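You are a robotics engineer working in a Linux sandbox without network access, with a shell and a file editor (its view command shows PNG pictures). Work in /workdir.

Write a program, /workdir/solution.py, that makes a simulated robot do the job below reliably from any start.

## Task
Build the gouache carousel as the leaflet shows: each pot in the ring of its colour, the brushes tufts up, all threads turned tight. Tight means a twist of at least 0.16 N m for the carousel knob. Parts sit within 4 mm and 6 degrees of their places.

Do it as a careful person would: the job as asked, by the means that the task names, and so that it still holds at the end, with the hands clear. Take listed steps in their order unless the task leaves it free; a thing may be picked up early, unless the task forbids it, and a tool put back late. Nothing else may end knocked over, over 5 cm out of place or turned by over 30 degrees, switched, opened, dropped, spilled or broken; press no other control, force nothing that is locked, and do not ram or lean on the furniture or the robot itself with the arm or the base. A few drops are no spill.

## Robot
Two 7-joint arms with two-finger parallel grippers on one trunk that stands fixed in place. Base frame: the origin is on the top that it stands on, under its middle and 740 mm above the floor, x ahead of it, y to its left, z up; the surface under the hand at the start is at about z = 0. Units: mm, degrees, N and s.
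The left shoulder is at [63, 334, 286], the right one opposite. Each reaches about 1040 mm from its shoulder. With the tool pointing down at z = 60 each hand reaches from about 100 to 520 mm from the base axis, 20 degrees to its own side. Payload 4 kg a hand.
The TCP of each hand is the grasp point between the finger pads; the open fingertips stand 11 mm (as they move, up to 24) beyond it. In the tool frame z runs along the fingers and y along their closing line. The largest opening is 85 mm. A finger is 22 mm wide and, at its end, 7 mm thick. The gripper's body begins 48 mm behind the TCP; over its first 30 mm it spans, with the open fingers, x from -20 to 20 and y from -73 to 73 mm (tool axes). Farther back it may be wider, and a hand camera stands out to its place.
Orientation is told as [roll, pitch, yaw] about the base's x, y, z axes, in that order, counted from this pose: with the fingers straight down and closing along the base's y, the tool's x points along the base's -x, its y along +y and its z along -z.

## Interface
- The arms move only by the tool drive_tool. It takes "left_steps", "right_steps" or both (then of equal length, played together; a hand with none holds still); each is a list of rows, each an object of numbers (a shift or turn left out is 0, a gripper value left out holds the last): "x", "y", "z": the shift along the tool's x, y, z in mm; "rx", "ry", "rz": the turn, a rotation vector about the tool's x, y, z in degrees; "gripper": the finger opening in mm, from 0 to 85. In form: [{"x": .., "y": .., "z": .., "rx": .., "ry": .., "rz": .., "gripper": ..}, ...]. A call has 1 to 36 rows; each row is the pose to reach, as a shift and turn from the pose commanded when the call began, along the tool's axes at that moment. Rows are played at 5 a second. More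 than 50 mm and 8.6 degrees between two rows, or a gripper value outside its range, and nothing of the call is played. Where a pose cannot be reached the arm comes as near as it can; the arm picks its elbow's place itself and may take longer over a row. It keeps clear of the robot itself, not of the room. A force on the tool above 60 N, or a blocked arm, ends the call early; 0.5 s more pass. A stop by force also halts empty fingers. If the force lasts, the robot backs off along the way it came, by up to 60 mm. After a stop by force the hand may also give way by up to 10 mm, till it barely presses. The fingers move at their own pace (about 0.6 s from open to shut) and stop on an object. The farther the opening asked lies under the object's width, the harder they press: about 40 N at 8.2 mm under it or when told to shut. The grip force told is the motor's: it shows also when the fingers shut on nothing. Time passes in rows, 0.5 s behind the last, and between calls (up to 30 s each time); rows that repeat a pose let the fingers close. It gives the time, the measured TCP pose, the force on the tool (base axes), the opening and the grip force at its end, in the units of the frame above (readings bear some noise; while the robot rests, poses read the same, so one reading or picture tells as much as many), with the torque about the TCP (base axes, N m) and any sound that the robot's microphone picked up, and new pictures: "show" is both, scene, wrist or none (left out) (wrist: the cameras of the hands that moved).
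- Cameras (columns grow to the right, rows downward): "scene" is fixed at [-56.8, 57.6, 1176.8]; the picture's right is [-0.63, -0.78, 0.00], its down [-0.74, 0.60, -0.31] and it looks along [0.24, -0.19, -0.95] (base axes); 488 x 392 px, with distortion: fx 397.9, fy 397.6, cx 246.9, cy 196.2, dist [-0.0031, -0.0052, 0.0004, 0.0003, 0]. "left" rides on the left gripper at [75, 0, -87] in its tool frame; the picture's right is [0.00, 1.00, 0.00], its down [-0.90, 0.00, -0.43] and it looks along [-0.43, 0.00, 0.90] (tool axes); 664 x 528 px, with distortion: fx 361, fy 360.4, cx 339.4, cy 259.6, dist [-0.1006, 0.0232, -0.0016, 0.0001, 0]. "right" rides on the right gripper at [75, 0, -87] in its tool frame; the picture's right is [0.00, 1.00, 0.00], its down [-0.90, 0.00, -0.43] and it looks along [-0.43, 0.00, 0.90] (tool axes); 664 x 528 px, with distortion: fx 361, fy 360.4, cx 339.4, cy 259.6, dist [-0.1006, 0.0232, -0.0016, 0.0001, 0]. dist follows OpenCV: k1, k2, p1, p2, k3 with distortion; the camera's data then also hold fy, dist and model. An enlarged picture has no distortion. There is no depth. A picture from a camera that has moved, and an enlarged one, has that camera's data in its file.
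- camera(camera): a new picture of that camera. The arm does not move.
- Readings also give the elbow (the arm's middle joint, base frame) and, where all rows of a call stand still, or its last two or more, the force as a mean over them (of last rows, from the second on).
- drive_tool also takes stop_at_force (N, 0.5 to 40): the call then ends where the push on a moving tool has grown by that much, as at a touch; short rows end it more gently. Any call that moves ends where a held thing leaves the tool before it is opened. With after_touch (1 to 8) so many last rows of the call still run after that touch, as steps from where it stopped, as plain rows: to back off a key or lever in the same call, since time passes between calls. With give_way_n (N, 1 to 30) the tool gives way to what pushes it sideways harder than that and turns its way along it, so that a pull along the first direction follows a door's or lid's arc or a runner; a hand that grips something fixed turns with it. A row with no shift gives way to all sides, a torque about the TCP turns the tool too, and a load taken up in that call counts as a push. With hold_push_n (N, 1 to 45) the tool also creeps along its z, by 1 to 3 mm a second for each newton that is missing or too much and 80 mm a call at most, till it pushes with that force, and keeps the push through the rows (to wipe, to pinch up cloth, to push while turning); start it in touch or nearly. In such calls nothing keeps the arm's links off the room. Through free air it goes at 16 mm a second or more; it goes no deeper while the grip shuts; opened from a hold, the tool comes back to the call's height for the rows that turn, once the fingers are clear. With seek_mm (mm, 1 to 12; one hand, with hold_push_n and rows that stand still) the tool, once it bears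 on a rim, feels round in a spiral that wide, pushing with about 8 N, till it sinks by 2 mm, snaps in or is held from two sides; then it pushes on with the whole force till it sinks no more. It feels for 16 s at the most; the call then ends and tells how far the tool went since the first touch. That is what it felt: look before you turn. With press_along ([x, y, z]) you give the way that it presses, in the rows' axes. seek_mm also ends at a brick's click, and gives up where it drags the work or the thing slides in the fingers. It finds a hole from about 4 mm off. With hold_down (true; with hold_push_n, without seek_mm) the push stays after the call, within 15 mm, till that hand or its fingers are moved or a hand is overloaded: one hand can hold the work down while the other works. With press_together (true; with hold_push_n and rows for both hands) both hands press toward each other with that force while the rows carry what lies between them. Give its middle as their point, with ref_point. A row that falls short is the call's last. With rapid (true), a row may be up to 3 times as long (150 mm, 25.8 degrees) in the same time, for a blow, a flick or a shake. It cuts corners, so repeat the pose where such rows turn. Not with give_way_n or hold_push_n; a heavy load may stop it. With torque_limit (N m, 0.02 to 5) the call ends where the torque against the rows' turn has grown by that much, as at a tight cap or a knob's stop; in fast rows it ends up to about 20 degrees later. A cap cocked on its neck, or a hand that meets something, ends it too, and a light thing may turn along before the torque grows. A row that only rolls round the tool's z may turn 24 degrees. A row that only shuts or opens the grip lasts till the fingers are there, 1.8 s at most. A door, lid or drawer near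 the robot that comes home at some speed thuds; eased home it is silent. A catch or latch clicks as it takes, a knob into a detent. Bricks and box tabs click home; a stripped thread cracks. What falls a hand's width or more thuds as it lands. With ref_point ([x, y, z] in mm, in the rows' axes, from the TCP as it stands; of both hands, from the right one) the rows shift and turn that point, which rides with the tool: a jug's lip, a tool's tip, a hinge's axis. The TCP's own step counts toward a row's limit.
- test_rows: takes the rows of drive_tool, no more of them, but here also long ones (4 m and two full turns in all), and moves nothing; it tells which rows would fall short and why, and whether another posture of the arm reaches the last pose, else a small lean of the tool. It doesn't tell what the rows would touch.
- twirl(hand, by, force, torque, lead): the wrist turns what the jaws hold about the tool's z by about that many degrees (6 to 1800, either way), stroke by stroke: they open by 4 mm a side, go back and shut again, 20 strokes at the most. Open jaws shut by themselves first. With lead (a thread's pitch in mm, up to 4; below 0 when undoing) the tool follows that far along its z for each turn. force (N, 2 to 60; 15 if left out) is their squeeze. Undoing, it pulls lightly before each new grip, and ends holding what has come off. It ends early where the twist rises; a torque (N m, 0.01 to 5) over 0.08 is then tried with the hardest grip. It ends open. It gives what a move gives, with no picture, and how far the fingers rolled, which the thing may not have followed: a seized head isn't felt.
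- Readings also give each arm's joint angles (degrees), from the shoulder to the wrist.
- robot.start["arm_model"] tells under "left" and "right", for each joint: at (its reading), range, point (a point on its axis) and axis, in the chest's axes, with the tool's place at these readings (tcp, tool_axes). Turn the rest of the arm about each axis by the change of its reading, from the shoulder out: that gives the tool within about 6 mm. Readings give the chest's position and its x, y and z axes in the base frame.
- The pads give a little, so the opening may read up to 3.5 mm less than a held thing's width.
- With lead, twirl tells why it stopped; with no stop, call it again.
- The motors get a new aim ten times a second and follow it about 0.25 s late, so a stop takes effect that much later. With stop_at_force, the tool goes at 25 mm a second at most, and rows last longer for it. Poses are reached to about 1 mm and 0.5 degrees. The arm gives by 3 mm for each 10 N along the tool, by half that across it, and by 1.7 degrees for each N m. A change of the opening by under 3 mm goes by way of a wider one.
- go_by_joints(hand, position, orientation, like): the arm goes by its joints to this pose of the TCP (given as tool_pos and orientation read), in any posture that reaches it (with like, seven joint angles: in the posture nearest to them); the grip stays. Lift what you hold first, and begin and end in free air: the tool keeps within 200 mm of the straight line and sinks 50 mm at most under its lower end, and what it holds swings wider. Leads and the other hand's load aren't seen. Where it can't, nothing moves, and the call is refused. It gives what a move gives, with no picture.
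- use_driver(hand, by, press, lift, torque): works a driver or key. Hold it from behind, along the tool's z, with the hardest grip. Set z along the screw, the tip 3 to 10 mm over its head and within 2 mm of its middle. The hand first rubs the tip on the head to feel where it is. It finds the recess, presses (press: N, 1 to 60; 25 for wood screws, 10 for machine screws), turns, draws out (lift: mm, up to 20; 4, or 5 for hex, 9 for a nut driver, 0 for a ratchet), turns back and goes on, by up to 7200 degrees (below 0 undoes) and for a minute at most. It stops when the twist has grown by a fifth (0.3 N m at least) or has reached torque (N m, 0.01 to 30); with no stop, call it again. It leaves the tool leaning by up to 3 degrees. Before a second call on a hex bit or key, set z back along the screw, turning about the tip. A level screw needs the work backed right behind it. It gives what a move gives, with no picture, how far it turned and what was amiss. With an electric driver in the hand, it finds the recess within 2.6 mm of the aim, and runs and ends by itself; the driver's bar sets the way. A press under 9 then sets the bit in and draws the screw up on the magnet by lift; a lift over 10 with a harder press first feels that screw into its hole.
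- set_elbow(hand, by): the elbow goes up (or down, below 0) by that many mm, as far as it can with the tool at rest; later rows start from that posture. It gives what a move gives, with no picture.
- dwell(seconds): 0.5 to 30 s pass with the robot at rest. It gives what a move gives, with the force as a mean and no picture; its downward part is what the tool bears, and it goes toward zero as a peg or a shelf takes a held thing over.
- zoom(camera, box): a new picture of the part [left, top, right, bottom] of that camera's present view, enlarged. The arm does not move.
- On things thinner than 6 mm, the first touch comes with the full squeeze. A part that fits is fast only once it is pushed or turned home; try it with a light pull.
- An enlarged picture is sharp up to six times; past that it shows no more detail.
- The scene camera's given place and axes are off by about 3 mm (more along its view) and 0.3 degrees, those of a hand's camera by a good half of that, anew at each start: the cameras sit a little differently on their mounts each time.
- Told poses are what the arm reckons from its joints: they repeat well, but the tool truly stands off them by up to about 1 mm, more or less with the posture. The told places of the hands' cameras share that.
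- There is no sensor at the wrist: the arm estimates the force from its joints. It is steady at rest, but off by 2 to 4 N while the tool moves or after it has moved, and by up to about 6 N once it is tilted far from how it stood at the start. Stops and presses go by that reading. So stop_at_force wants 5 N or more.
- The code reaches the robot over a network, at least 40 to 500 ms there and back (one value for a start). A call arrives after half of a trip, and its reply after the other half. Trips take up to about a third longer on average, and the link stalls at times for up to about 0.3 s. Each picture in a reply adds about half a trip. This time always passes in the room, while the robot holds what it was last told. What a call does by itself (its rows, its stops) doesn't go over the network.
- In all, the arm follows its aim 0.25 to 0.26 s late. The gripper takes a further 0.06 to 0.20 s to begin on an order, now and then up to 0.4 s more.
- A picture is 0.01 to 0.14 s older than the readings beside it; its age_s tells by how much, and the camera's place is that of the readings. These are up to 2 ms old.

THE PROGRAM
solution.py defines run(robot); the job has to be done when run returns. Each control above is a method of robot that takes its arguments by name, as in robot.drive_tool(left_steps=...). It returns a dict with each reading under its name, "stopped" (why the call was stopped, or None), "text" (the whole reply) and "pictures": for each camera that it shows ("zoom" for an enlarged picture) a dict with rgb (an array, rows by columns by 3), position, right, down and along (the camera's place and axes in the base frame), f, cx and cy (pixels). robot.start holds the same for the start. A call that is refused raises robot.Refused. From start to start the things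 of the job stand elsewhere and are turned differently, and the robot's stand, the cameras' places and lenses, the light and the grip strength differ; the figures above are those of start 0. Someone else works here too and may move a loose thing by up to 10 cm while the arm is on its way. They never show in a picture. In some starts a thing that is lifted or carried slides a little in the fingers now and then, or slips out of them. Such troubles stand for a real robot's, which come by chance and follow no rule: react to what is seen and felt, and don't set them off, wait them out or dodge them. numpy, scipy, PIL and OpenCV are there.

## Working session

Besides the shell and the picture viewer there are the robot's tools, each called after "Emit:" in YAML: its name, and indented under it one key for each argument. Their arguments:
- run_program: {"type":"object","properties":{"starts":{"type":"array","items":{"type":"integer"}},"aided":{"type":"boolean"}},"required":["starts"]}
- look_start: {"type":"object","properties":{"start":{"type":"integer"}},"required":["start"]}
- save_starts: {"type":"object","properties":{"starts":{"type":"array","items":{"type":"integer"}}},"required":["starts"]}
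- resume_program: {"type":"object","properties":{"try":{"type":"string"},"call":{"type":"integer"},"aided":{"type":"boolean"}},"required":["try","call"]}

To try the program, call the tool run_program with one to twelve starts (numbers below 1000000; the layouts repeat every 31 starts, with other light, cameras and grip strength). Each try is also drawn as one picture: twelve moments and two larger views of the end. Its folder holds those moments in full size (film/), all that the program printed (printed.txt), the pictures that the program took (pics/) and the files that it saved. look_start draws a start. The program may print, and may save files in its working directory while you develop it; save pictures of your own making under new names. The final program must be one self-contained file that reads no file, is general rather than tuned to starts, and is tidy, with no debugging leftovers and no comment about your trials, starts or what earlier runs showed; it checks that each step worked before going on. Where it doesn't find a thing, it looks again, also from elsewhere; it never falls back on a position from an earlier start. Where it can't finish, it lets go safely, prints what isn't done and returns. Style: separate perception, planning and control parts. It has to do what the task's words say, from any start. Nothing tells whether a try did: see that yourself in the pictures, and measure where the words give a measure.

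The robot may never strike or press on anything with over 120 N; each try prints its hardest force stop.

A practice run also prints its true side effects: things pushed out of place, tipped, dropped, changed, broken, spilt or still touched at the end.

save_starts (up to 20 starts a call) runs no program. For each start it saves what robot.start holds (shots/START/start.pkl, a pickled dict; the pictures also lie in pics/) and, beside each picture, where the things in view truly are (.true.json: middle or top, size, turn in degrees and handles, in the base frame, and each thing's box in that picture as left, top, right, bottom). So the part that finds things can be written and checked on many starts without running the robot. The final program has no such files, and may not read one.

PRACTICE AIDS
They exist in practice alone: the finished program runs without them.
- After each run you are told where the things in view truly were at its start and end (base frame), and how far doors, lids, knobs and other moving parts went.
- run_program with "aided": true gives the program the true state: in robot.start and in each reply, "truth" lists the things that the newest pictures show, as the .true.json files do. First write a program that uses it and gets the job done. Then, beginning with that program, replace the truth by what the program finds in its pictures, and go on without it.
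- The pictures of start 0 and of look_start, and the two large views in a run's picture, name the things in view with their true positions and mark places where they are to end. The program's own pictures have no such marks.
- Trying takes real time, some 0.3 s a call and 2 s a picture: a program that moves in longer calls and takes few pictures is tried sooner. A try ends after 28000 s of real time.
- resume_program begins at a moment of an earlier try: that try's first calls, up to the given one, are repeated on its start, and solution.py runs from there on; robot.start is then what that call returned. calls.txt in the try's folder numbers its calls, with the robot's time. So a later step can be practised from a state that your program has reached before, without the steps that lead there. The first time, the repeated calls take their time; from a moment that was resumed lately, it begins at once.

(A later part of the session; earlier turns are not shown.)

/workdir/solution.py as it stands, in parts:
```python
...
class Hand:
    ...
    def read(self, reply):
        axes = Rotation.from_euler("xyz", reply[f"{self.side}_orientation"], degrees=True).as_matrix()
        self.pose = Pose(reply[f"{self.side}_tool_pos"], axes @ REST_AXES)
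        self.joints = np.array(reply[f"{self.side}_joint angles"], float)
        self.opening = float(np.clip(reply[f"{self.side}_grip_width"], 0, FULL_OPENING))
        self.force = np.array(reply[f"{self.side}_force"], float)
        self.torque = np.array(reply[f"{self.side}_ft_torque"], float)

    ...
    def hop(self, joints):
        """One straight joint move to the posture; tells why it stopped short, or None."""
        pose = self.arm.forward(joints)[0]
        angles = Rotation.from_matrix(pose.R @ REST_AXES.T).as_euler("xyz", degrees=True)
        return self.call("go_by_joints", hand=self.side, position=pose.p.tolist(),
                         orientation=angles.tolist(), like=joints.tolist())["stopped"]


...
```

```bash
cd /workdir && cat src/3_planning.py src/4_control.py dev/survey0.py dev/fake.py dev/build.py dev/m.py
```

```text
# =============================================================================
# Planning
# =============================================================================


class Kinematics:
    """One arm's joints. Planned postures keep the elbow up, with the third joint at zero."""

    def __init__(self, start, side):
        model = start["arm_model"][side]
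        chest = Pose(start["chest position"], np.array(start["chest axes"]).T)
        self.limits = np.array(model["range"], float)
        self.points = chest.apply(model["point"])
        self.axes = unit(np.array(model["axis"]) @ chest.R.T)
        self.tool = chest @ Pose(model["tcp"], np.array(model["tool_axes"]).T)
        self.tool, self.points, self.axes = self.forward(-np.array(model["at"]))
        self.signs = np.sign(self.axes.sum(1))
        self.shoulder = np.append(self.points[0, :2], self.points[1, 2])
        self.upper, self.fore, self.wrist = np.diff([*self.points[[1, 3, 5], 2], self.tool.p[2]])

    def forward(self, joints):
        """The tool's pose and each joint's place and axis, for a stack of postures."""
        joints = np.asarray(joints, float)
        stack = joints.shape[:-1]
        frame = Pose(np.zeros(stack + (3,)), np.broadcast_to(np.eye(3), stack + (3, 3)))
        points, axes = [], []
        for i, (point, axis) in enumerate(zip(self.points, self.axes)):
            points.append(frame.apply(point))
            axes.append(frame.R @ axis)
            R = turn(axis, joints[..., i])
            frame = frame @ Pose(point - R @ point, R)
        return frame @ self.tool, np.stack(points, -2), np.stack(axes, -2)

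    def inverse(self, pose):
        """Postures for a stack of poses, and the degrees that each has to spare."""
        reach = pose.p - self.wrist * pose.axis - self.shoulder
        span = np.linalg.norm(reach, axis=-1)
        cosine = (span ** 2 - self.upper ** 2 - self.fore ** 2) / (2 * self.upper * self.fore)
        bend = np.arccos(np.clip(cosine, -1, 1))
        lean = np.degrees(np.arctan2(np.hypot(reach[..., 0], reach[..., 1]), reach[..., 2])
                          - np.arctan2(self.fore * np.sin(bend), self.upper + self.fore * np.cos(bend)))
        swivel, bend = azimuth(reach), np.degrees(bend)
        forearm = turn(UP, swivel) @ turn([0, 1, 0], lean + bend)
        rest = np.swapaxes(forearm, -1, -2) @ pose.R @ self.tool.R.T
        pitch = np.degrees(np.arccos(np.clip(rest[..., 2, 2], -1, 1)))
        roll = np.degrees(np.arctan2(rest[..., 2, 1], -rest[..., 2, 0]))
        joints = self.signs * np.stack([swivel, lean, 0 * lean, bend, azimuth(rest[..., 2]), pitch, roll], -1)
        spare = np.minimum(joints - self.limits[:, 0], self.limits[:, 1] - joints)
        spare = np.minimum((spare - [40, 10, 0, 0, 20, 0, 5]).min(-1), np.minimum(pitch - 12, bend - 18))
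        return joints, spare

    def link_balls(self, points):
        """Balls along the upper arm and the forearm, from the joints' places."""
        shoulder, elbow, wrist = (points[..., i, None, :] for i in (1, 3, 5))
        upper = shoulder + np.linspace(0.4, 1, 6)[:, None] * (elbow - shoulder)
        fore = elbow + np.linspace(0.2, 1, 6)[:, None] * (wrist - elbow)
        return np.concatenate([upper, fore], -2), np.array([50] * 5 + [58] + [46] * 5 + [50], float)


def capsule_distance(points, capsules):
    """The distance of points to the nearest capsule (rows of two ends and a radius)."""
    if not len(capsules):
        return np.full(points.shape[:-1], np.inf)
    capsules = np.asarray(capsules, float)
    start, along = capsules[:, :3], capsules[:, 3:6] - capsules[:, :3]
    length2 = np.maximum((along ** 2).sum(1), 1e-6)
    ahead = points @ along.T - (start * along).sum(1)
    share = np.clip(ahead / length2, 0, 1)
    square = (points ** 2).sum(-1)[..., None] - 2 * points @ start.T + (start ** 2).sum(1)
    return (np.sqrt(np.maximum(square - 2 * share * ahead + share ** 2 * length2, 0)) - capsules[:, 6]).min(-1)


def cylinder_distance(points, cylinders):
    """The distance of points to the nearest standing cylinder (rows of x, y, radius, top)."""
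    if not len(cylinders):
        return np.full(points.shape[:-1], np.inf)
    cylinders = np.asarray(cylinders, float)
    out = np.hypot(points[..., :1] - cylinders[:, 0], points[..., 1:2] - cylinders[:, 1]) - cylinders[:, 2]
    over = points[..., 2:] - cylinders[:, 3]
    return (np.hypot(np.maximum(out, 0), np.maximum(over, 0)) + np.minimum(np.maximum(out, over), 0)).min(-1)


class Room:
    """All that a hand can run into: table, walls, leaflet, parts and the robot itself."""

    MAST = [(0, 0, 0, 0, 0, 40, 52), (-115, 0, 98, 52, 0, 98, 34),
            (-5, 0, 105, -165, 0, 760, 27), (-120, -40, 830, -120, 40, 830, 90)]
    FURNITURE_GAP, ROBOT_GAP = 14.0, 8.0

    def __init__(self, hands, things):
        self.hands, self.things = hands, things
        # Until the walls and the leaflet have been seen, they are taken to be close.
        self.far_wall = max(680.0, max(hand.pose.p[0] for hand in hands) + 120)
        self.left_wall = max(470.0, max(hand.pose.p[1] for hand in hands) + 120)
        self.leaflet = None

    def robot_capsules(self, without=None):
        """The mast, both arms' columns and the moving links of all arms but one."""
        out = list(self.MAST)
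        for hand in self.hands:
            x, y, z = hand.arm.shoulder
            out += [(x, y, 0, x, y, 140, 48), (x, y, 210, x, y, z, 58)]
            if hand is not without:
                tool, points, _ = hand.arm.forward(hand.joints)
                ends = [(points[1], points[3], 54), (points[3], points[5], 48)]
                ends += [(tool.apply(a), tool.apply(b), r) for a, b, r in (
                    ([0, 0, -300], [0, 0, -120], 42), ([0, -45, -65], [0, 45, -65], 32),
                    ([-42, 0, -100], [80, 0, -100], 24), ([60, -28, -150], [60, 28, -150], 22))]
                spread = hand.opening / 2 + 7
                ends += [(tool.apply([0, s * spread, -35]), tool.apply([0, s * spread, 12]), 14) for s in (-1, 1)]
                out += [(*a, *b, r) for a, b, r in ends]
        return out

    def leaflet_distance(self, points):
        if self.leaflet is None:
            return np.full(points.shape[:-1], np.inf)
        front, right, left = self.leaflet
        face = unit([-LEAFLET_HEIGHT, 0, LEAFLET_DEPTH])
        return np.maximum.reduce([(points - [front, 0, 0]) @ face, points[..., 2] - LEAFLET_HEIGHT,
                                  right - points[..., 1], points[..., 1] - left])

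    def furniture_distance(self, points):
        return np.minimum.reduce([self.far_wall - points[..., 0], self.left_wall - points[..., 1],
                                  self.leaflet_distance(points)])

    def part_distance(self, points, skip=()):
        cylinders, capsules = [], []
        for thing in self.things:
            if thing.pose is None or thing in skip:
                continue
            for x, y, radius, low, high in SOLIDS[thing.kind]:
                foot, top = thing.pose.apply([[x, y, low], [x, y, high]])
                if abs(thing.pose.axis[2]) > 0.99:
                    cylinders.append((top[0], top[1], radius, max(top[2], foot[2])))
                else:
                    inset = min(0.5 * radius, (high - low) / 2) * thing.pose.axis
                    capsules.append((*(foot + inset), *(top - inset), 1.1 * radius))
        out = np.full(points.shape[:-1], 200.0)
        low = points[..., 2] < 300
        out[low] = np.minimum(cylinder_distance(points[low], cylinders), capsule_distance(points[low], capsules))
        return out

    def clearance(self, hand, joints, opening, load=None, skip=(), table=True):
        """The least gap round the arm for a stack of postures; load is (thing, pose in the hand)."""
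        tool, points, _ = hand.arm.forward(joints)
        balls = hand_balls(opening)
        if load is not None:
            carried = load[0].balls()
            balls = np.vstack([balls, np.c_[load[1].apply(carried[:, :3]), carried[:, 3]]])
            skip = (*skip, load[0])
        links, link_radii = hand.arm.link_balls(points)
        centres = np.concatenate([tool.apply(balls[:, :3]), links], -2)
        radii = np.concatenate([balls[:, 3], link_radii])
        gap = np.minimum.reduce([
            self.furniture_distance(centres) - self.FURNITURE_GAP,
            capsule_distance(centres, self.robot_capsules(without=hand)) - self.ROBOT_GAP,
            self.part_distance(centres, skip), centres[..., 2] + (0 if table else 20)])
        return (gap - radii).min(-1)

    def in_sight(self, hand, eyes, targets):
        """Whether neither the robot nor the leaflet stands between each eye and its target."""
        share = np.linspace(0.05, 0.95, 19)[:, None]
        points = eyes[..., None, :] + share * (targets - eyes)[..., None, :]
        gap = np.minimum(self.leaflet_distance(points), capsule_distance(points, self.robot_capsules(without=hand)))
        return (gap - 24 * share[:, 0]).min(-1) > 0


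class Planner:
    """Chooses postures, paths, viewpoints and free places in a room."""

    TRAVEL_GAP = 12.0

    def __init__(self, room):
        self.room = room
        self.random = np.random.default_rng(0)

    def rate(self, hand, poses, opening, rises=(0,), **how):
        """For a stack of poses, each also raised by the given heights: posture and least gap.

        The gap is minus infinity where a joint would come too near its limit."""
        joints, spare = zip(*(hand.arm.inverse(poses.raised(rise)) for rise in rises))
        joints = np.array(joints)
        steady = np.abs(np.diff(joints, axis=0)).max((0, 2), initial=0) < 45
        usable = np.flatnonzero((np.min(spare, 0) > 3) & steady)
        gap = np.full(len(poses.p), -np.inf)
        for chunk in np.array_split(usable, len(usable) // 60 + 1):
            if len(chunk):
                gap[chunk] = self.room.clearance(hand, joints[:, chunk], opening, **how).min(0)
        return joints[-1], gap

    def path(self, hand, goal):
        """Postures that lead the arm to the goal posture by free straight joint moves."""
        def gaps(postures):
            return self.room.clearance(hand, np.asarray(postures), hand.opening, hand.load)

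        start = hand.joints
        start_gap, goal_gap = gaps([start, goal])
        if goal_gap < 1:
            raise NoWay("the goal is not free")

        def free(a, b):
            postures = np.linspace(a, b, 3 + int(np.abs(b - a).max() / 2.0))
            need = np.full(len(postures), self.TRAVEL_GAP)
            for end, gap in ((start, start_gap), (goal, goal_gap)):
                need = np.minimum(need, gap - 1 + 0.5 * np.maximum(np.abs(postures - end).max(1) - 4, 0))
            return all((gaps(postures[part]) >= need[part]).all() for part in (np.s_[::5], np.s_[:]))

        def lifted(posture, rise):
            joints, spare = hand.arm.inverse(hand.arm.forward(posture)[0].raised(rise))
            return joints if spare > 1 and np.abs(joints - posture).max() < 70 else posture

        def routes():
            yield [goal]
            for rise in (25, 50, 90, 150, 230):
                first, last = lifted(start, rise), lifted(goal, rise)
                yield [lifted((start + goal) / 2, rise), goal]
                yield [first, goal]
                yield [last, goal]
                yield [first, last, goal]
            for attempt in range(400):
                rise = self.random.choice([40, 90, 160])
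                spread = np.array([25, 15, 0, 20, 25, 25, 50]) * (0.4 + attempt / 300)
                via = start + self.random.uniform(0.2, 0.8) * (goal - start) + self.random.normal(0, 1, 7) * spread
                via, spare = hand.arm.inverse(hand.arm.forward(via)[0])
                if spare > 3 and gaps([via])[0] > self.TRAVEL_GAP:
                    yield [via, goal]
                    yield [lifted(start, rise), via, lifted(goal, rise), goal]

        for route in routes():
            legs = [(a, b) for a, b in zip([start] + route, route) if b is goal or np.abs(b - a).max() > 0.5]
            if all(free(a, b) for a, b in legs):
                return [posture for a, b in legs for posture in self.hops(hand, a, b)]
        raise NoWay("no free path")

    def hops(self, hand, a, b):
        """Splits a joint move until the tool stays near the chord of each piece."""
        places = hand.arm.forward(np.linspace(a, b, 15))[0].p
        stray = capsule_distance(places, [(*places[0], *places[-1], 0)]).max()
        sink = min(places[0, 2], places[-1, 2]) - places[:, 2].min()
        if stray < 130 and sink < 30 and np.abs(b - a).max() < 170:
            return [b]
        return self.hops(hand, a, (a + b) / 2) + self.hops(hand, (a + b) / 2, b)

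    def viewpoints(self, hand, target, distance, slants=(0, 12, 25, 38), bearing=None, shun=()):
        """Tool poses from which the hand's camera sees the target, as (cost, pose), best first.

        The slant is that of the line of sight. It should run along the given bearing,
        either way, and should not come from near the eyes to be shunned."""
        yaw, slant, far = (a.ravel() for a in np.meshgrid(
            np.arange(0, 360, 15.0), [s * sign for s in slants for sign in (-1, 1)], [1.0, 1.25, 0.85]))
        aim = CAMERA_SLANT - 11.0
        axes = tool_axes(yaw, aim + slant)
        sight = axes @ turn([0, 1, 0], -aim)[:, 2]
        eyes = target - (far * distance)[:, None] * sight
        poses = Pose(eyes - axes @ CAMERA_AT, axes)
        joints, gap = self.rate(hand, poses, hand.opening, load=hand.load)
        cost = np.abs(slant) + 60 * np.abs(far - 1) + 0.3 * np.abs(joints - hand.joints).max(1)
        if bearing is not None:
            cost += 120 * np.sin(np.radians(yaw - bearing)) ** 2
        for eye in shun:
            cost += 4 * np.maximum(30 - angle_between(eye - target, -sight), 0)
        good = np.flatnonzero((gap > self.TRAVEL_GAP + 6) & self.room.in_sight(hand, eyes, target))
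        return [(cost[i], poses[i]) for i in good[np.argsort(cost[good])]]
# =============================================================================
# Control
# =============================================================================

REST_AXES = np.diag([-1.0, 1.0, -1.0])


class Hand:
    """One arm with its gripper and camera: its newest readings and its moves."""

    def __init__(self, robot, side):
        self.robot, self.side = robot, side
        self.arm = Kinematics(robot.start, side)
        self.mount = Pose(np.zeros(3))
        self.load = None
        self.partner = None
        self.read(robot.start)

    def read(self, reply):
        axes = Rotation.from_euler("xyz", reply[f"{self.side}_orientation"], degrees=True).as_matrix()
        self.pose = Pose(reply[f"{self.side}_tool_pos"], axes @ REST_AXES)
        self.joints = np.array(reply[f"{self.side}_joint angles"], float)
        self.opening = float(np.clip(reply[f"{self.side}_grip_width"], 0, FULL_OPENING))
        self.force = np.array(reply[f"{self.side}_force"], float)
        self.torque = np.array(reply[f"{self.side}_ft_torque"], float)

    def call(self, control, **arguments):
        try:
            reply = getattr(self.robot, control)(**arguments)
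        except self.robot.Refused as refusal:
            raise NoWay(f"{control} was refused: {refusal}") from refusal
        self.read(reply)
        self.partner.read(reply)
        return reply

    def rows_to(self, pose, step):
        shift = self.pose.R.T @ (pose.p - self.pose.p)
        twist = Rotation.from_matrix(self.pose.R.T @ pose.R).as_rotvec(degrees=True)
        count = max(1, math.ceil(max(np.linalg.norm(shift) / step, np.linalg.norm(twist) / 7)))
        return [dict(zip(("x", "y", "z", "rx", "ry", "rz"), (np.r_[shift, twist] * share).tolist()))
                for share in np.linspace(0, 1, min(count, 34) + 1)[1:]]

    def drive(self, rows, **options):
        return self.call("drive_tool", **{f"{self.side}_steps": rows}, **options)

    def line(self, pose, step=30.0, **options):
        """Moves the tool straight to the pose; tells why it stopped short, or None."""
        rows = self.rows_to(pose, step)
        return self.drive(rows + rows[-1:], **options)["stopped"]

    def can_follow(self, pose):
        reply = self.robot.test_rows(**{f"{self.side}_steps": self.rows_to(pose, 25.0)})
        return "every row is in reach" in reply["text"]

    def set_opening(self, opening):
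        self.drive([{"gripper": float(np.clip(opening, 0, FULL_OPENING))}] * 2)

    def hop(self, joints):
        """One straight joint move to the posture; tells why it stopped short, or None."""
        pose = self.arm.forward(joints)[0]
        angles = Rotation.from_matrix(pose.R @ REST_AXES.T).as_euler("xyz", degrees=True)
        return self.call("go_by_joints", hand=self.side, position=pose.p.tolist(),
                         orientation=angles.tolist(), like=joints.tolist())["stopped"]
import pickle
def run(robot):
    L,R=Hand(robot,'left'),Hand(robot,'right'); L.partner,R.partner=R,L
    room=Room([L,R],[]); pl=Planner(room); shots=[]
    def go(h,az,r,z,tilt):
        p=h.arm.shoulder*[1,1,0]+r*heading(az)+z*UP
        q,sp=h.arm.inverse(Pose(p,tool_axes(az,tilt)))
        for j in pl.path(h,q): print(h.side,j.round(),sp.round(),h.hop(j),h.joints,h.pose.p)
    def snap(h):
        r=h.call('camera',camera=h.side); shots.append(dict(side=h.side,pic=r['pictures'][h.side],q=[L.joints,R.joints],pose=(h.pose.p,h.pose.R),truth=r.get('truth')))
    for h in (L,R): h.line(h.pose.raised(max(0,350-h.pose.p[2])))
    go(L,5,340,350,-8); snap(L)
    go(L,5,390,370,25); snap(L)
    go(R,-50,330,350,-8); snap(R)
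    go(R,0,340,350,-8); snap(R)
    go(R,0,390,370,25); snap(R)
    go(R,40,470,370,22); snap(R)
    go(R,55,360,350,-12); snap(R)
    go(R,-20,330,350,0)
    go(L,-50,370,350,-10); snap(L)
    go(L,-35,470,370,22); snap(L)
    pickle.dump(dict(start={k:v for k,v in robot.start.items()},shots=shots),open('survey.pkl','wb'))
import pickle,numpy as np
class Fake:
    class Refused(Exception): pass
    def __init__(s,n): s.start=pickle.load(open(f'/workdir/shots/{n}/start.pkl','rb')) if isinstance(n,int) else n
import sys,glob
parts=[open(f).read() for f in sorted(glob.glob('/workdir/src/[0-9]_*.py'))]
extra=[open(f).read() for f in sys.argv[1:]]
open('/workdir/solution.py','w').write('\n\n'.join(parts+extra))
import sys,numpy as np,cv2
# usage: m.py out cols scale files...
out,cols,sc=sys.argv[1],int(sys.argv[2]),float(sys.argv[3]); fs=sys.argv[4:]
ims=[]
for f in fs:
    im=cv2.imread(f)
    if im is None: print('missing',f); continue
    if sc!=1: im=cv2.resize(im,None,fx=sc,fy=sc,interpolation=cv2.INTER_AREA if sc<1 else cv2.INTER_CUBIC)
    cv2.putText(im,f.split('/')[-1][:-4],(4,14),0,0.5,(0,255,255),1); ims.append(im)
H=max(i.shape[0] for i in ims);W=max(i.shape[1] for i in ims)
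S=np.zeros((H*((len(ims)+cols-1)//cols),W*cols,3),np.uint8)
for k,i in enumerate(ims): S[k//cols*H:k//cols*H+i.shape[0],k%cols*W:k%cols*W+i.shape[1]]=i
cv2.imwrite(f'/workdir/view/{out}.png',S)
```

```bash
cd /workdir && cat dev/geo.py && cat runs/008_start1/printed.txt | head -30; ls runs/008_start1 runs/008_start1/*; cat shots/0/*.true.json | head -60
```

```text
exec(open('/workdir/dev/base.py').read())
np.set_printoptions(precision=2,suppress=True,linewidth=150)
def ld(n): return pickle.load(open(f'/workdir/runs/{n}.pkl','rb'))
def ray(pic,uv):
    uv=np.atleast_2d(np.array(uv,float))
    K=np.array([[pic['f'],0,pic['cx']],[0,pic.get('fy',pic['f']),pic['cy']],[0,0,1]])
    n=cv2.undistortPoints(uv[:,None],K,np.array(pic.get('dist',np.zeros(5)),float))[:,0]
    d=n[:,:1]*pic['right']+n[:,1:]*pic['down']+pic['along']
    return d/np.linalg.norm(d,axis=1)[:,None]
def hit(pic,uv,z):
    d=ray(pic,uv); return pic['position']+d*((z-pic['position'][2])/d[:,2])[:,None]
def tri(obs):
    A=np.zeros((3,3));b=np.zeros(3)
    for pic,uv in obs:
        d=ray(pic,uv)[0];M=np.eye(3)-np.outer(d,d);A+=M;b+=M@pic['position']
    return np.linalg.solve(A,b)
def ortho(pic,c,z,half,res):
    n=int(2*half/res); g=(np.arange(n)-(n-1)/2)*res
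    X,Y=np.meshgrid(c[0]-g,c[1]-g,indexing='ij')
    P=np.c_[X.ravel(),Y.ravel(),np.full(X.size,z)]
    uv=proj(pic,P).astype(np.float32)
    d=P-pic['position']; zz=d@pic['along']; bad=(zz<1)|(np.hypot(d@pic['right'],d@pic['down'])>1.5*zz); uv[bad]=-9
    return cv2.remap(pic['rgb'],uv[:,0].reshape(n,n),uv[:,1].reshape(n,n),cv2.INTER_LINEAR)
def edges(pic,c,r,z,w=1.5,n=120,a0=0,a1=360):
    a=np.radians(np.linspace(a0,a1,n,endpoint=False)); t=np.linspace(-w,w,41)
    P=np.stack([c[0]+(r+t[None])*np.cos(a)[:,None],c[1]+(r+t[None])*np.sin(a)[:,None],np.full((n,41),z)],-1)
    uv=proj(pic,P.reshape(-1,3)).astype(np.float32); H,W=pic['rgb'].shape[:2]
    ok=((uv>1)&(uv<[W-2,H-2])).all(1).reshape(n,41).all(1)
    S=cv2.remap(cv2.GaussianBlur(pic['rgb'].astype(np.float32),(0,0),0.8),uv[:,0].reshape(n,41),uv[:,1].reshape(n,41),cv2.INTER_LINEAR)
    G=np.linalg.norm(S[:,2:]-S[:,:-2],axis=2); k=G.argmax(1)+1
    return uv.reshape(n,41,2)[np.arange(n),k][ok]
from scipy.optimize import least_squares
def fitc(pics,c,r,z,w=1.5):
    x=np.array([c[0],c[1],z,r],float)
    for it in range(4):
        E=[(p,edges(p,x[:2],x[3],x[2],w if it<2 else w/2)) for p in pics]; E=[e for e in E if len(e[1])>20]
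        f=lambda x:np.concatenate([np.linalg.norm(hit(p,e,x[2])[:,:2]-x[:2],axis=1)-x[3] for p,e in E])
        s=least_squares(f,x,loss='cauchy',f_scale=0.2); x=s.x
    return x,np.median(np.abs(s.fun))
def corr(p,x):
    q=dict(p); A=np.c_[p['right'],p['down'],p['along']]; q['position']=p['position']+A@x[:3]
    B=A@Rot.from_rotvec(x[3:6],degrees=True).as_matrix(); q['right'],q['down'],q['along']=B.T; return q
def elev(pic,c,half,z0,z1,res):
    "side view in the vertical plane through c facing the camera"
    v=np.array(c[:2])-pic['position'][:2]; v/=np.linalg.norm(v); s=np.array([v[1],-v[0]])
    a=np.arange(-half,half,res); z=np.arange(z1,z0,-res); A,Z=np.meshgrid(a,z)
    uv=proj(pic,np.c_[c[0]+A.ravel()*s[0],c[1]+A.ravel()*s[1],Z.ravel()]).astype(np.float32)
    im=cv2.remap(pic['rgb'],uv[:,0].reshape(A.shape),uv[:,1].reshape(A.shape),cv2.INTER_LINEAR)
    for k in range(int(z0),int(z1)):
        if k%2==0: cv2.line(im,(int(half/res),int((z1-k)/res)),(int(half/res)+(12 if k%10==0 else 4),int((z1-k)/res)),(255,255,0),1)
        if k%10==0: cv2.putText(im,str(k),(int(half/res)+14,int((z1-k)/res)+4),0,.4,(255,255,0))
    return im
left [-5. 10.  0. 88. -0. 90. -0.] 27.0 None [-2.1  9.8  3.8 88.2 -0.7 90.2  0.9] [398.4 358.7 350. ]
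Traceback (most recent call last):
  File "solution.py", line 560, in run
    go(L,5,340,350,-8); snap(L)
                        ~~~~^^^
  File "solution.py", line 558, in snap
    r=h.call('camera',camera=h.side); shots.append(dict(side=h.side,pic=r['pictures'][h.side],q=[L.joints,R.joints],pose=(h.pose.p,h.pose.R),truth=r.get('truth')))
  File "solution.py", line 515, in call
    self.read(reply)
    ~~~~~~~~~^^^^^^^
  File "solution.py", line 503, in read
    axes = Rotation.from_euler("xyz", reply[f"{self.side}_orientation"], degrees=True).as_matrix()
                                      ~~~~~^^^^^^^^^^^^^^^^^^^^^^^^^^^^
KeyError: 'left_orientation'
runs/008_start1/calls.txt
runs/008_start1/film.png
runs/008_start1/printed.txt
runs/008_start1/solution.py

runs/008_start1:
calls.txt
film
film.png
pics
printed.txt
solution.py

runs/008_start1/film:
00_0s.png
01_0s.png
02_0s.png
03_11s.png
04_11s.png
05_11s.png
06_11s.png
07_11s.png
08_11s.png
09_11s.png
10_11s.png
11_11s.png

runs/008_start1/pics:
000_left.json
000_left.png
000_right.json
000_right.png
000_scene.json
000_scene.png
005_left.json
005_left.pngcat: 'shots/0/*.true.json': No such file or directory
```

View /workdir/start0/pics/000_scene.png

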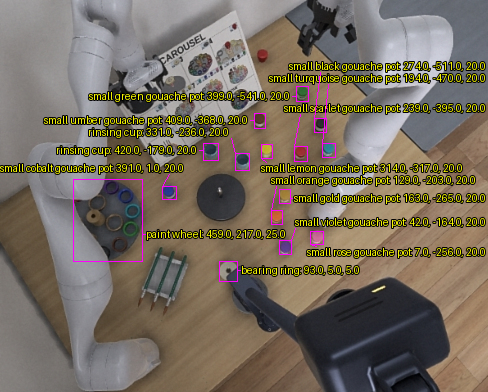

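```bash
cd /workdir && sed -i "s/r=h.call('camera',camera=h.side);/r=robot.camera(camera=h.side);/" dev/survey0.py && python3 dev/build.py dev/survey0.py && ls shots/0 shots/0/* && cat shots/0/pics/*scene*.true.json | head -c 2500
```

```text
shots/0/start.pkl

shots/0:
pics
start.pkl

shots/0/pics:
000_left.json
000_left.png
000_left.true.json
000_right.json
000_right.png
000_right.true.json
000_scene.json
000_scene.png
000_scene.true.json
{"time_s": 0.0, "things": [{"name": "bearing ring", "centre": [93.0, 5.0, 5.0], "size": [54.0, 51.0, 10.0], "yaw": -90.0, "tilt": 0, "foot_top_z": [0.0, 10.0], "box": [219, 261, 237, 281]}, {"name": "paint wheel", "centre": [459.0, 217.0, 25.0], "size": [260.0, 260.0, 50.0], "yaw": 5.0, "tilt": 0, "foot_top_z": [0.0, 50.0], "box": [73, 179, 142, 261]}, {"name": "small lemon gouache pot", "centre": [314.0, -317.0, 20.0], "size": [34.0, 34.0, 40.0], "yaw": -61.0, "tilt": 0, "foot_top_z": [0.0, 40.0], "box": [261, 144, 272, 158]}, {"name": "small gold gouache pot", "centre": [163.0, -265.0, 20.0], "size": [34.0, 34.0, 40.0], "yaw": -169.0, "tilt": 0, "foot_top_z": [0.0, 40.0], "box": [279, 189, 290, 203]}, {"name": "small orange gouache pot", "centre": [129.0, -203.0, 20.0], "size": [34.0, 34.0, 40.0], "yaw": 66.0, "tilt": 0, "foot_top_z": [0.0, 40.0], "box": [271, 210, 282, 224]}, {"name": "small scarlet gouache pot", "centre": [239.0, -395.0, 20.0], "size": [34.0, 34.0, 40.0], "yaw": 113.0, "tilt": 0, "foot_top_z": [0.0, 40.0], "box": [294, 146, 307, 161]}, {"name": "small rose gouache pot", "centre": [7.0, -256.0, 20.0], "size": [34.0, 34.0, 40.0], "yaw": 31.0, "tilt": 0, "foot_top_z": [0.0, 40.0], "box": [310, 231, 323, 244]}, {"name": "small violet gouache pot", "centre": [42.0, -164.0, 20.0], "size": [34.0, 34.0, 40.0], "yaw": -94.0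, "tilt": 0, "foot_top_z": [0.0, 40.0], "box": [279, 240, 291, 254]}, {"name": "small cobalt gouache pot", "centre": [391.0, 1.0, 20.0], "size": [34.0, 34.0, 40.0], "yaw": 38.0, "tilt": 0, "foot_top_z": [0.0, 40.0], "box": [162, 186, 176, 199]}, {"name": "small turquoise gouache pot", "centre": [194.0, -470.0, 20.0], "size": [34.0, 34.0, 40.0], "yaw": -122.0, "tilt": 0, "foot_top_z": [0.0, 40.0], "box": [322, 143, 335, 157]}, {"name": "small green gouache pot", "centre": [399.0, -541.0, 20.0], "size": [34.0, 34.0, 40.0], "yaw": -122.0, "tilt": 0, "foot_top_z": [0.0, 40.0], "box": [296, 86, 308, 101]}, {"name": "small umber gouache pot", "centre": [409.0, -368.0, 20.0], "size": [34.0, 34.0, 40.0], "yaw": -44.0, "tilt": 0, "foot_top_z": [0.0, 40.0], "box": [254, 113, 265, 128]}, {"name": "small black gouache pot", "centre": [274.0, -511.0, 20.0], "size": [34.0, 34.0, 40.0], "yaw": -1.0, "tilt": 0, "foot_top_z": [0.0, 40.0], "box": [314, 118, 326, 132]}, {"name": "small white gouache pot", "centre": [160.0, -580.0, 20.0], "size": [34.0, 34.0, 40.0], "yaw": 141.0, "tilt": 0, "foot_top_z": [0.0, 40.0]}, {"name": "rinsing cup", "ce
```

Emit:
run_program:
  starts: [1]
  aided: true

```text
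start 1: the program ran to its end; ended at 47 s after 21 calls; force stops 0; side effects: none; picture: runs/009_start1/film.png
truly, at the start (base frame, mm): bearing ring middle [119.0, -125.0, 5.0], turned 27.0 degrees; paint wheel middle [506.0, 201.0, 25.0], turned 101.0 degrees; small lemon gouache pot middle [326.0, -353.0, 20.0], turned 109.0 degrees; small gold gouache pot middle [262.0, -332.0, 20.0], turned 107.0 degrees; small orange gouache pot middle [472.0, -154.0, 20.0], turned -11.0 degrees; small scarlet gouache pot middle [339.0, -548.0, 20.0], turned 51.0 degrees; small rose gouache pot middle [329.0, -233.0, 20.0], turned -151.0 degrees; small violet gouache pot middle [126.0, -485.0, 20.0], turned -4.0 degrees; small cobalt gouache pot middle [201.0, -513.0, 20.0], turned -94.0 degrees; small turquoise gouache pot middle [315.0, -459.0, 20.0], turned -4.0 degrees; small green gouache pot middle [159.0, -409.0, 20.0], turned -107.0 degrees; small umber gouache pot middle [166.0, -229.0, 20.0], turned 135.0 degrees; small black gouache pot middle [452.0, -211.0, 20.0], turned -180.0 degrees; small white gouache pot middle [255.0, -263.0, 20.0], turned -48.0 degrees; rinsing cup middle [493.0, -16.0, 20.0], turned -78.0 degrees; rinsing cup middle [497.0, -449.0, 20.0], turned -5.0 degrees
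truly, at the end (base frame, mm): bearing ring middle [119.0, -125.0, 5.0], turned 27.0 degrees; paint wheel middle [506.0, 201.0, 25.0], turned 101.0 degrees; small lemon gouache pot middle [326.0, -353.0, 20.0], turned 109.0 degrees; small gold gouache pot middle [262.0, -332.0, 20.0], turned 107.0 degrees; small orange gouache pot middle [472.0, -154.0, 20.0], turned -11.0 degrees; small scarlet gouache pot middle [339.0, -548.0, 20.0], turned 51.0 degrees; small rose gouache pot middle [329.0, -233.0, 20.0], turned -151.0 degrees; small violet gouache pot middle [126.0, -485.0, 20.0], turned -4.0 degrees; small cobalt gouache pot middle [201.0, -513.0, 20.0], turned -94.0 degrees; small turquoise gouache pot middle [315.0, -459.0, 20.0], turned -4.0 degrees; small green gouache pot middle [159.0, -409.0, 20.0], turned -107.0 degrees; small umber gouache pot middle [166.0, -229.0, 20.0], turned 135.0 degrees; small black gouache pot middle [452.0, -211.0, 20.0], turned -180.0 degrees; small white gouache pot middle [255.0, -263.0, 20.0], turned -48.0 degrees; rinsing cup middle [493.0, -16.0, 20.0], turned -78.0 degrees; rinsing cup middle [497.0, -449.0, 20.0], turned -5.0 degrees
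left [-5. 10.  0. 88. -0. 90. -0.] 27.0 None [-1.6  9.7  4.  88.3 -0.4 90.1  0.7] [398.3 358.2 350.4]
left [ -5.  -7.  -0. 107.  -0.  55.  -0.] 38.0 None [ -1.6  -7.1   2.9 106.9   0.8  55.1  -0.9] [448.1 362.6 369.6]
right [-50.   8.  -0.  90.   0.  90.   0.] 27.0 None [-45.1   8.6   5.7  89.8  -0.6  89.9   0.6] [ 273.9 -582.1  349.6]
right [ 0. 10. -0. 88.  0. 90.  0.] 27.0 None [-0.8 10.  -1.3 88.1  0.4 90.1 -0.3] [ 399.7 -328.   350. ]
right [  0.  -7.   0. 107.   0.  55.   0.] 38.0 None [ -1.7  -6.9  -1.3 106.6  -0.6  55.3   0.7] [ 450.1 -328.5  370. ]
right [40.  6. -0. 93.  0. 59.  0.] 47.0 None [35.   6.2 -5.6 92.5  0.8 59.4 -0.6] [418.9 -26.5 369.9]
right [55. 15. -0. 82.  0. 95.  0.] 22.0 None [53.3 15.6 -2.5 81.5  0.6 94.9 -0.8] [265.2 -33.9 349.5]
right [-20.   3.  -0.  96.   0.  81.   0.] 36.0 None [-12.2   2.4   8.3  96.   -0.4  81.6   0.6] [ 370.4 -441.6  350.6]
left [50. 15.  0. 81. -0. 93. -0.] 24.0 None [48.7 15.6 -1.8 81.   0.5 93.5 -0.8] [296.8  45.5 350.6]
left [35.  6.  0. 93. -0. 59. -0.] 47.0 None [38.3  5.9  3.8 92.7 -0.6 59.6  0.5] [444.3  59.5 370.2]
```

```bash
cd /workdir && ls runs/009_start1/pics && python3 dev/m.py a 3 0.8 $(ls runs/009_start1/pics/*.png | grep -v 000_)
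```

```text
000_left.json
000_left.png
000_right.json
000_right.png
000_scene.json
000_scene.png
005_left.json
005_left.png
007_left.json
007_left.png
010_right.json
010_right.png
012_right.json
012_right.png
015_right.json
015_right.png
017_right.json
017_right.png
020_right.json
020_right.png
024_left.json
024_left.png
026_left.json
026_left.png
```

View /workdir/view/a.png

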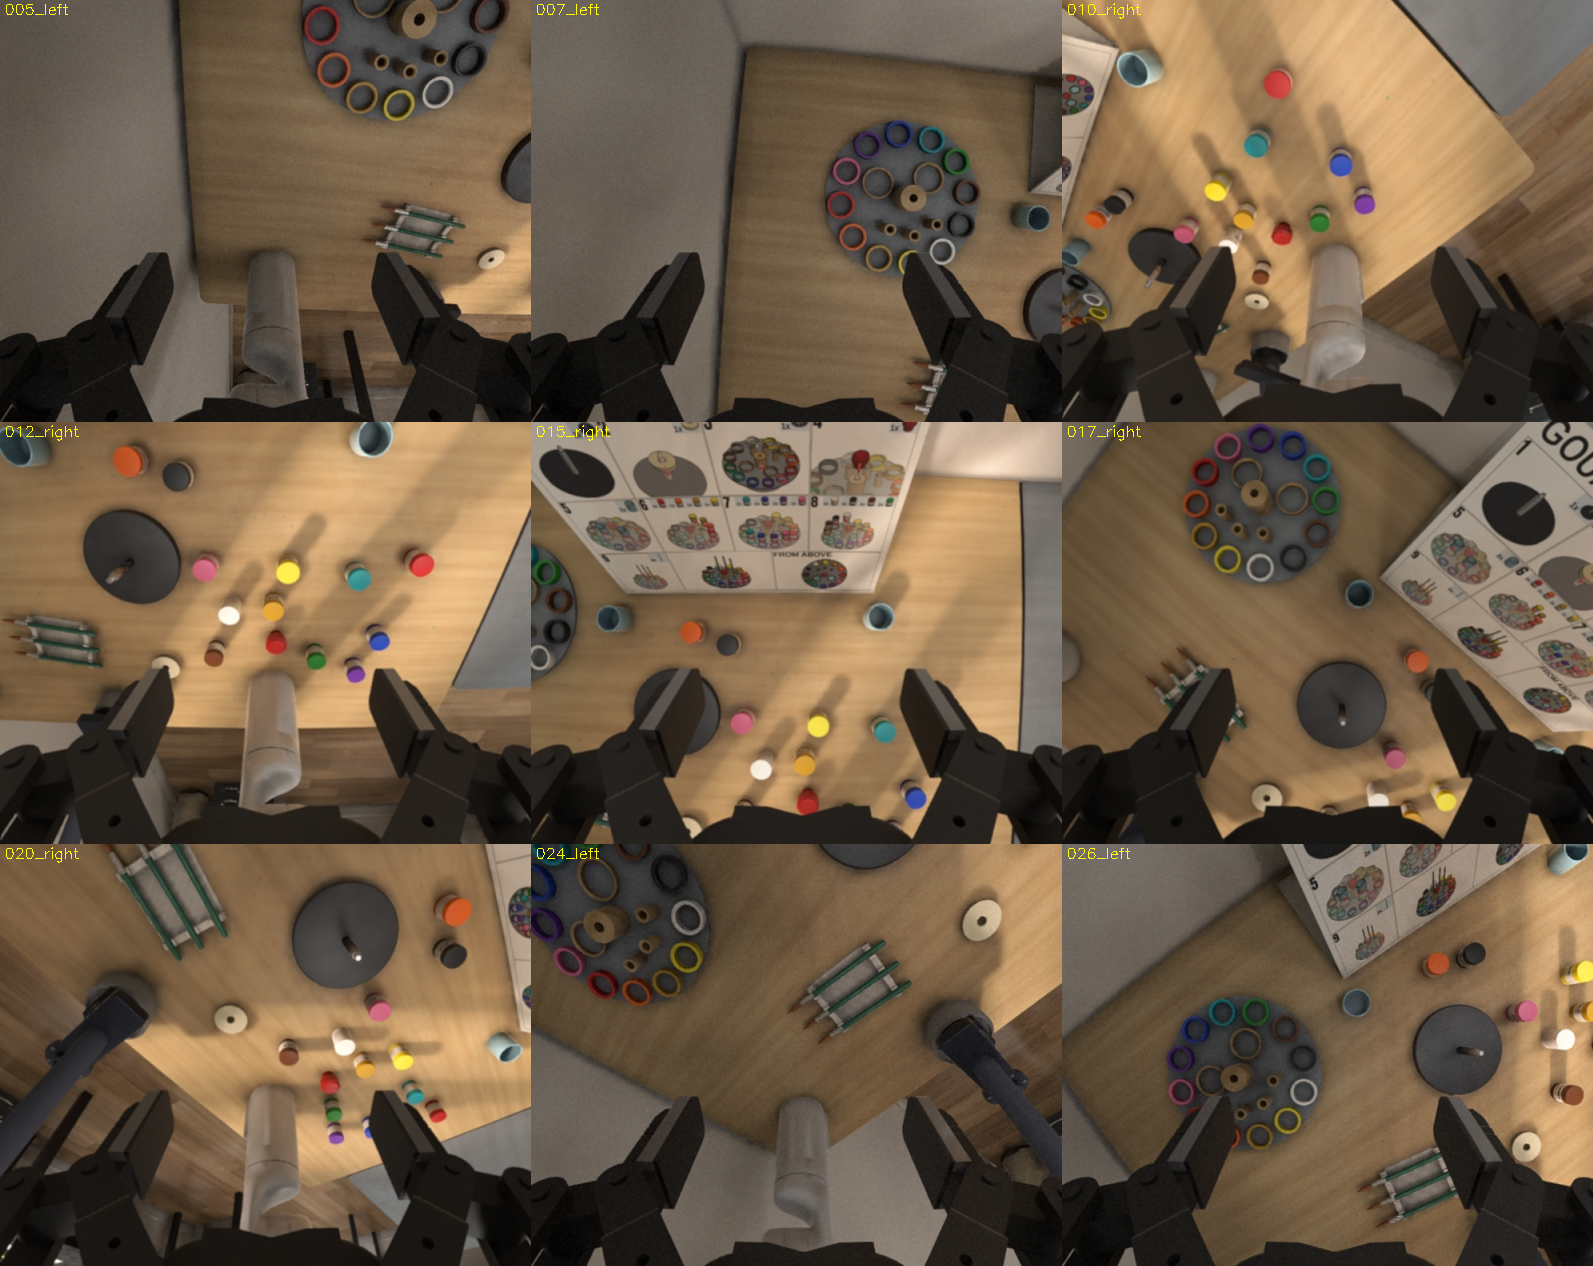

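```bash
cd /workdir && python3 - <<'E'
s=open('dev/survey0.py').read()
s=s.replace("print(h.side,j.round(),sp.round(),h.hop(j),h.joints,h.pose.p)","\n            w=h.hop(j)\n            if w: print('stop',w)")
open('dev/survey0.py','w').write(s)
E
python3 dev/build.py dev/survey0.py && python3 -c "import ast;ast.parse(open('solution.py').read())"
```

```text
(no output)
```

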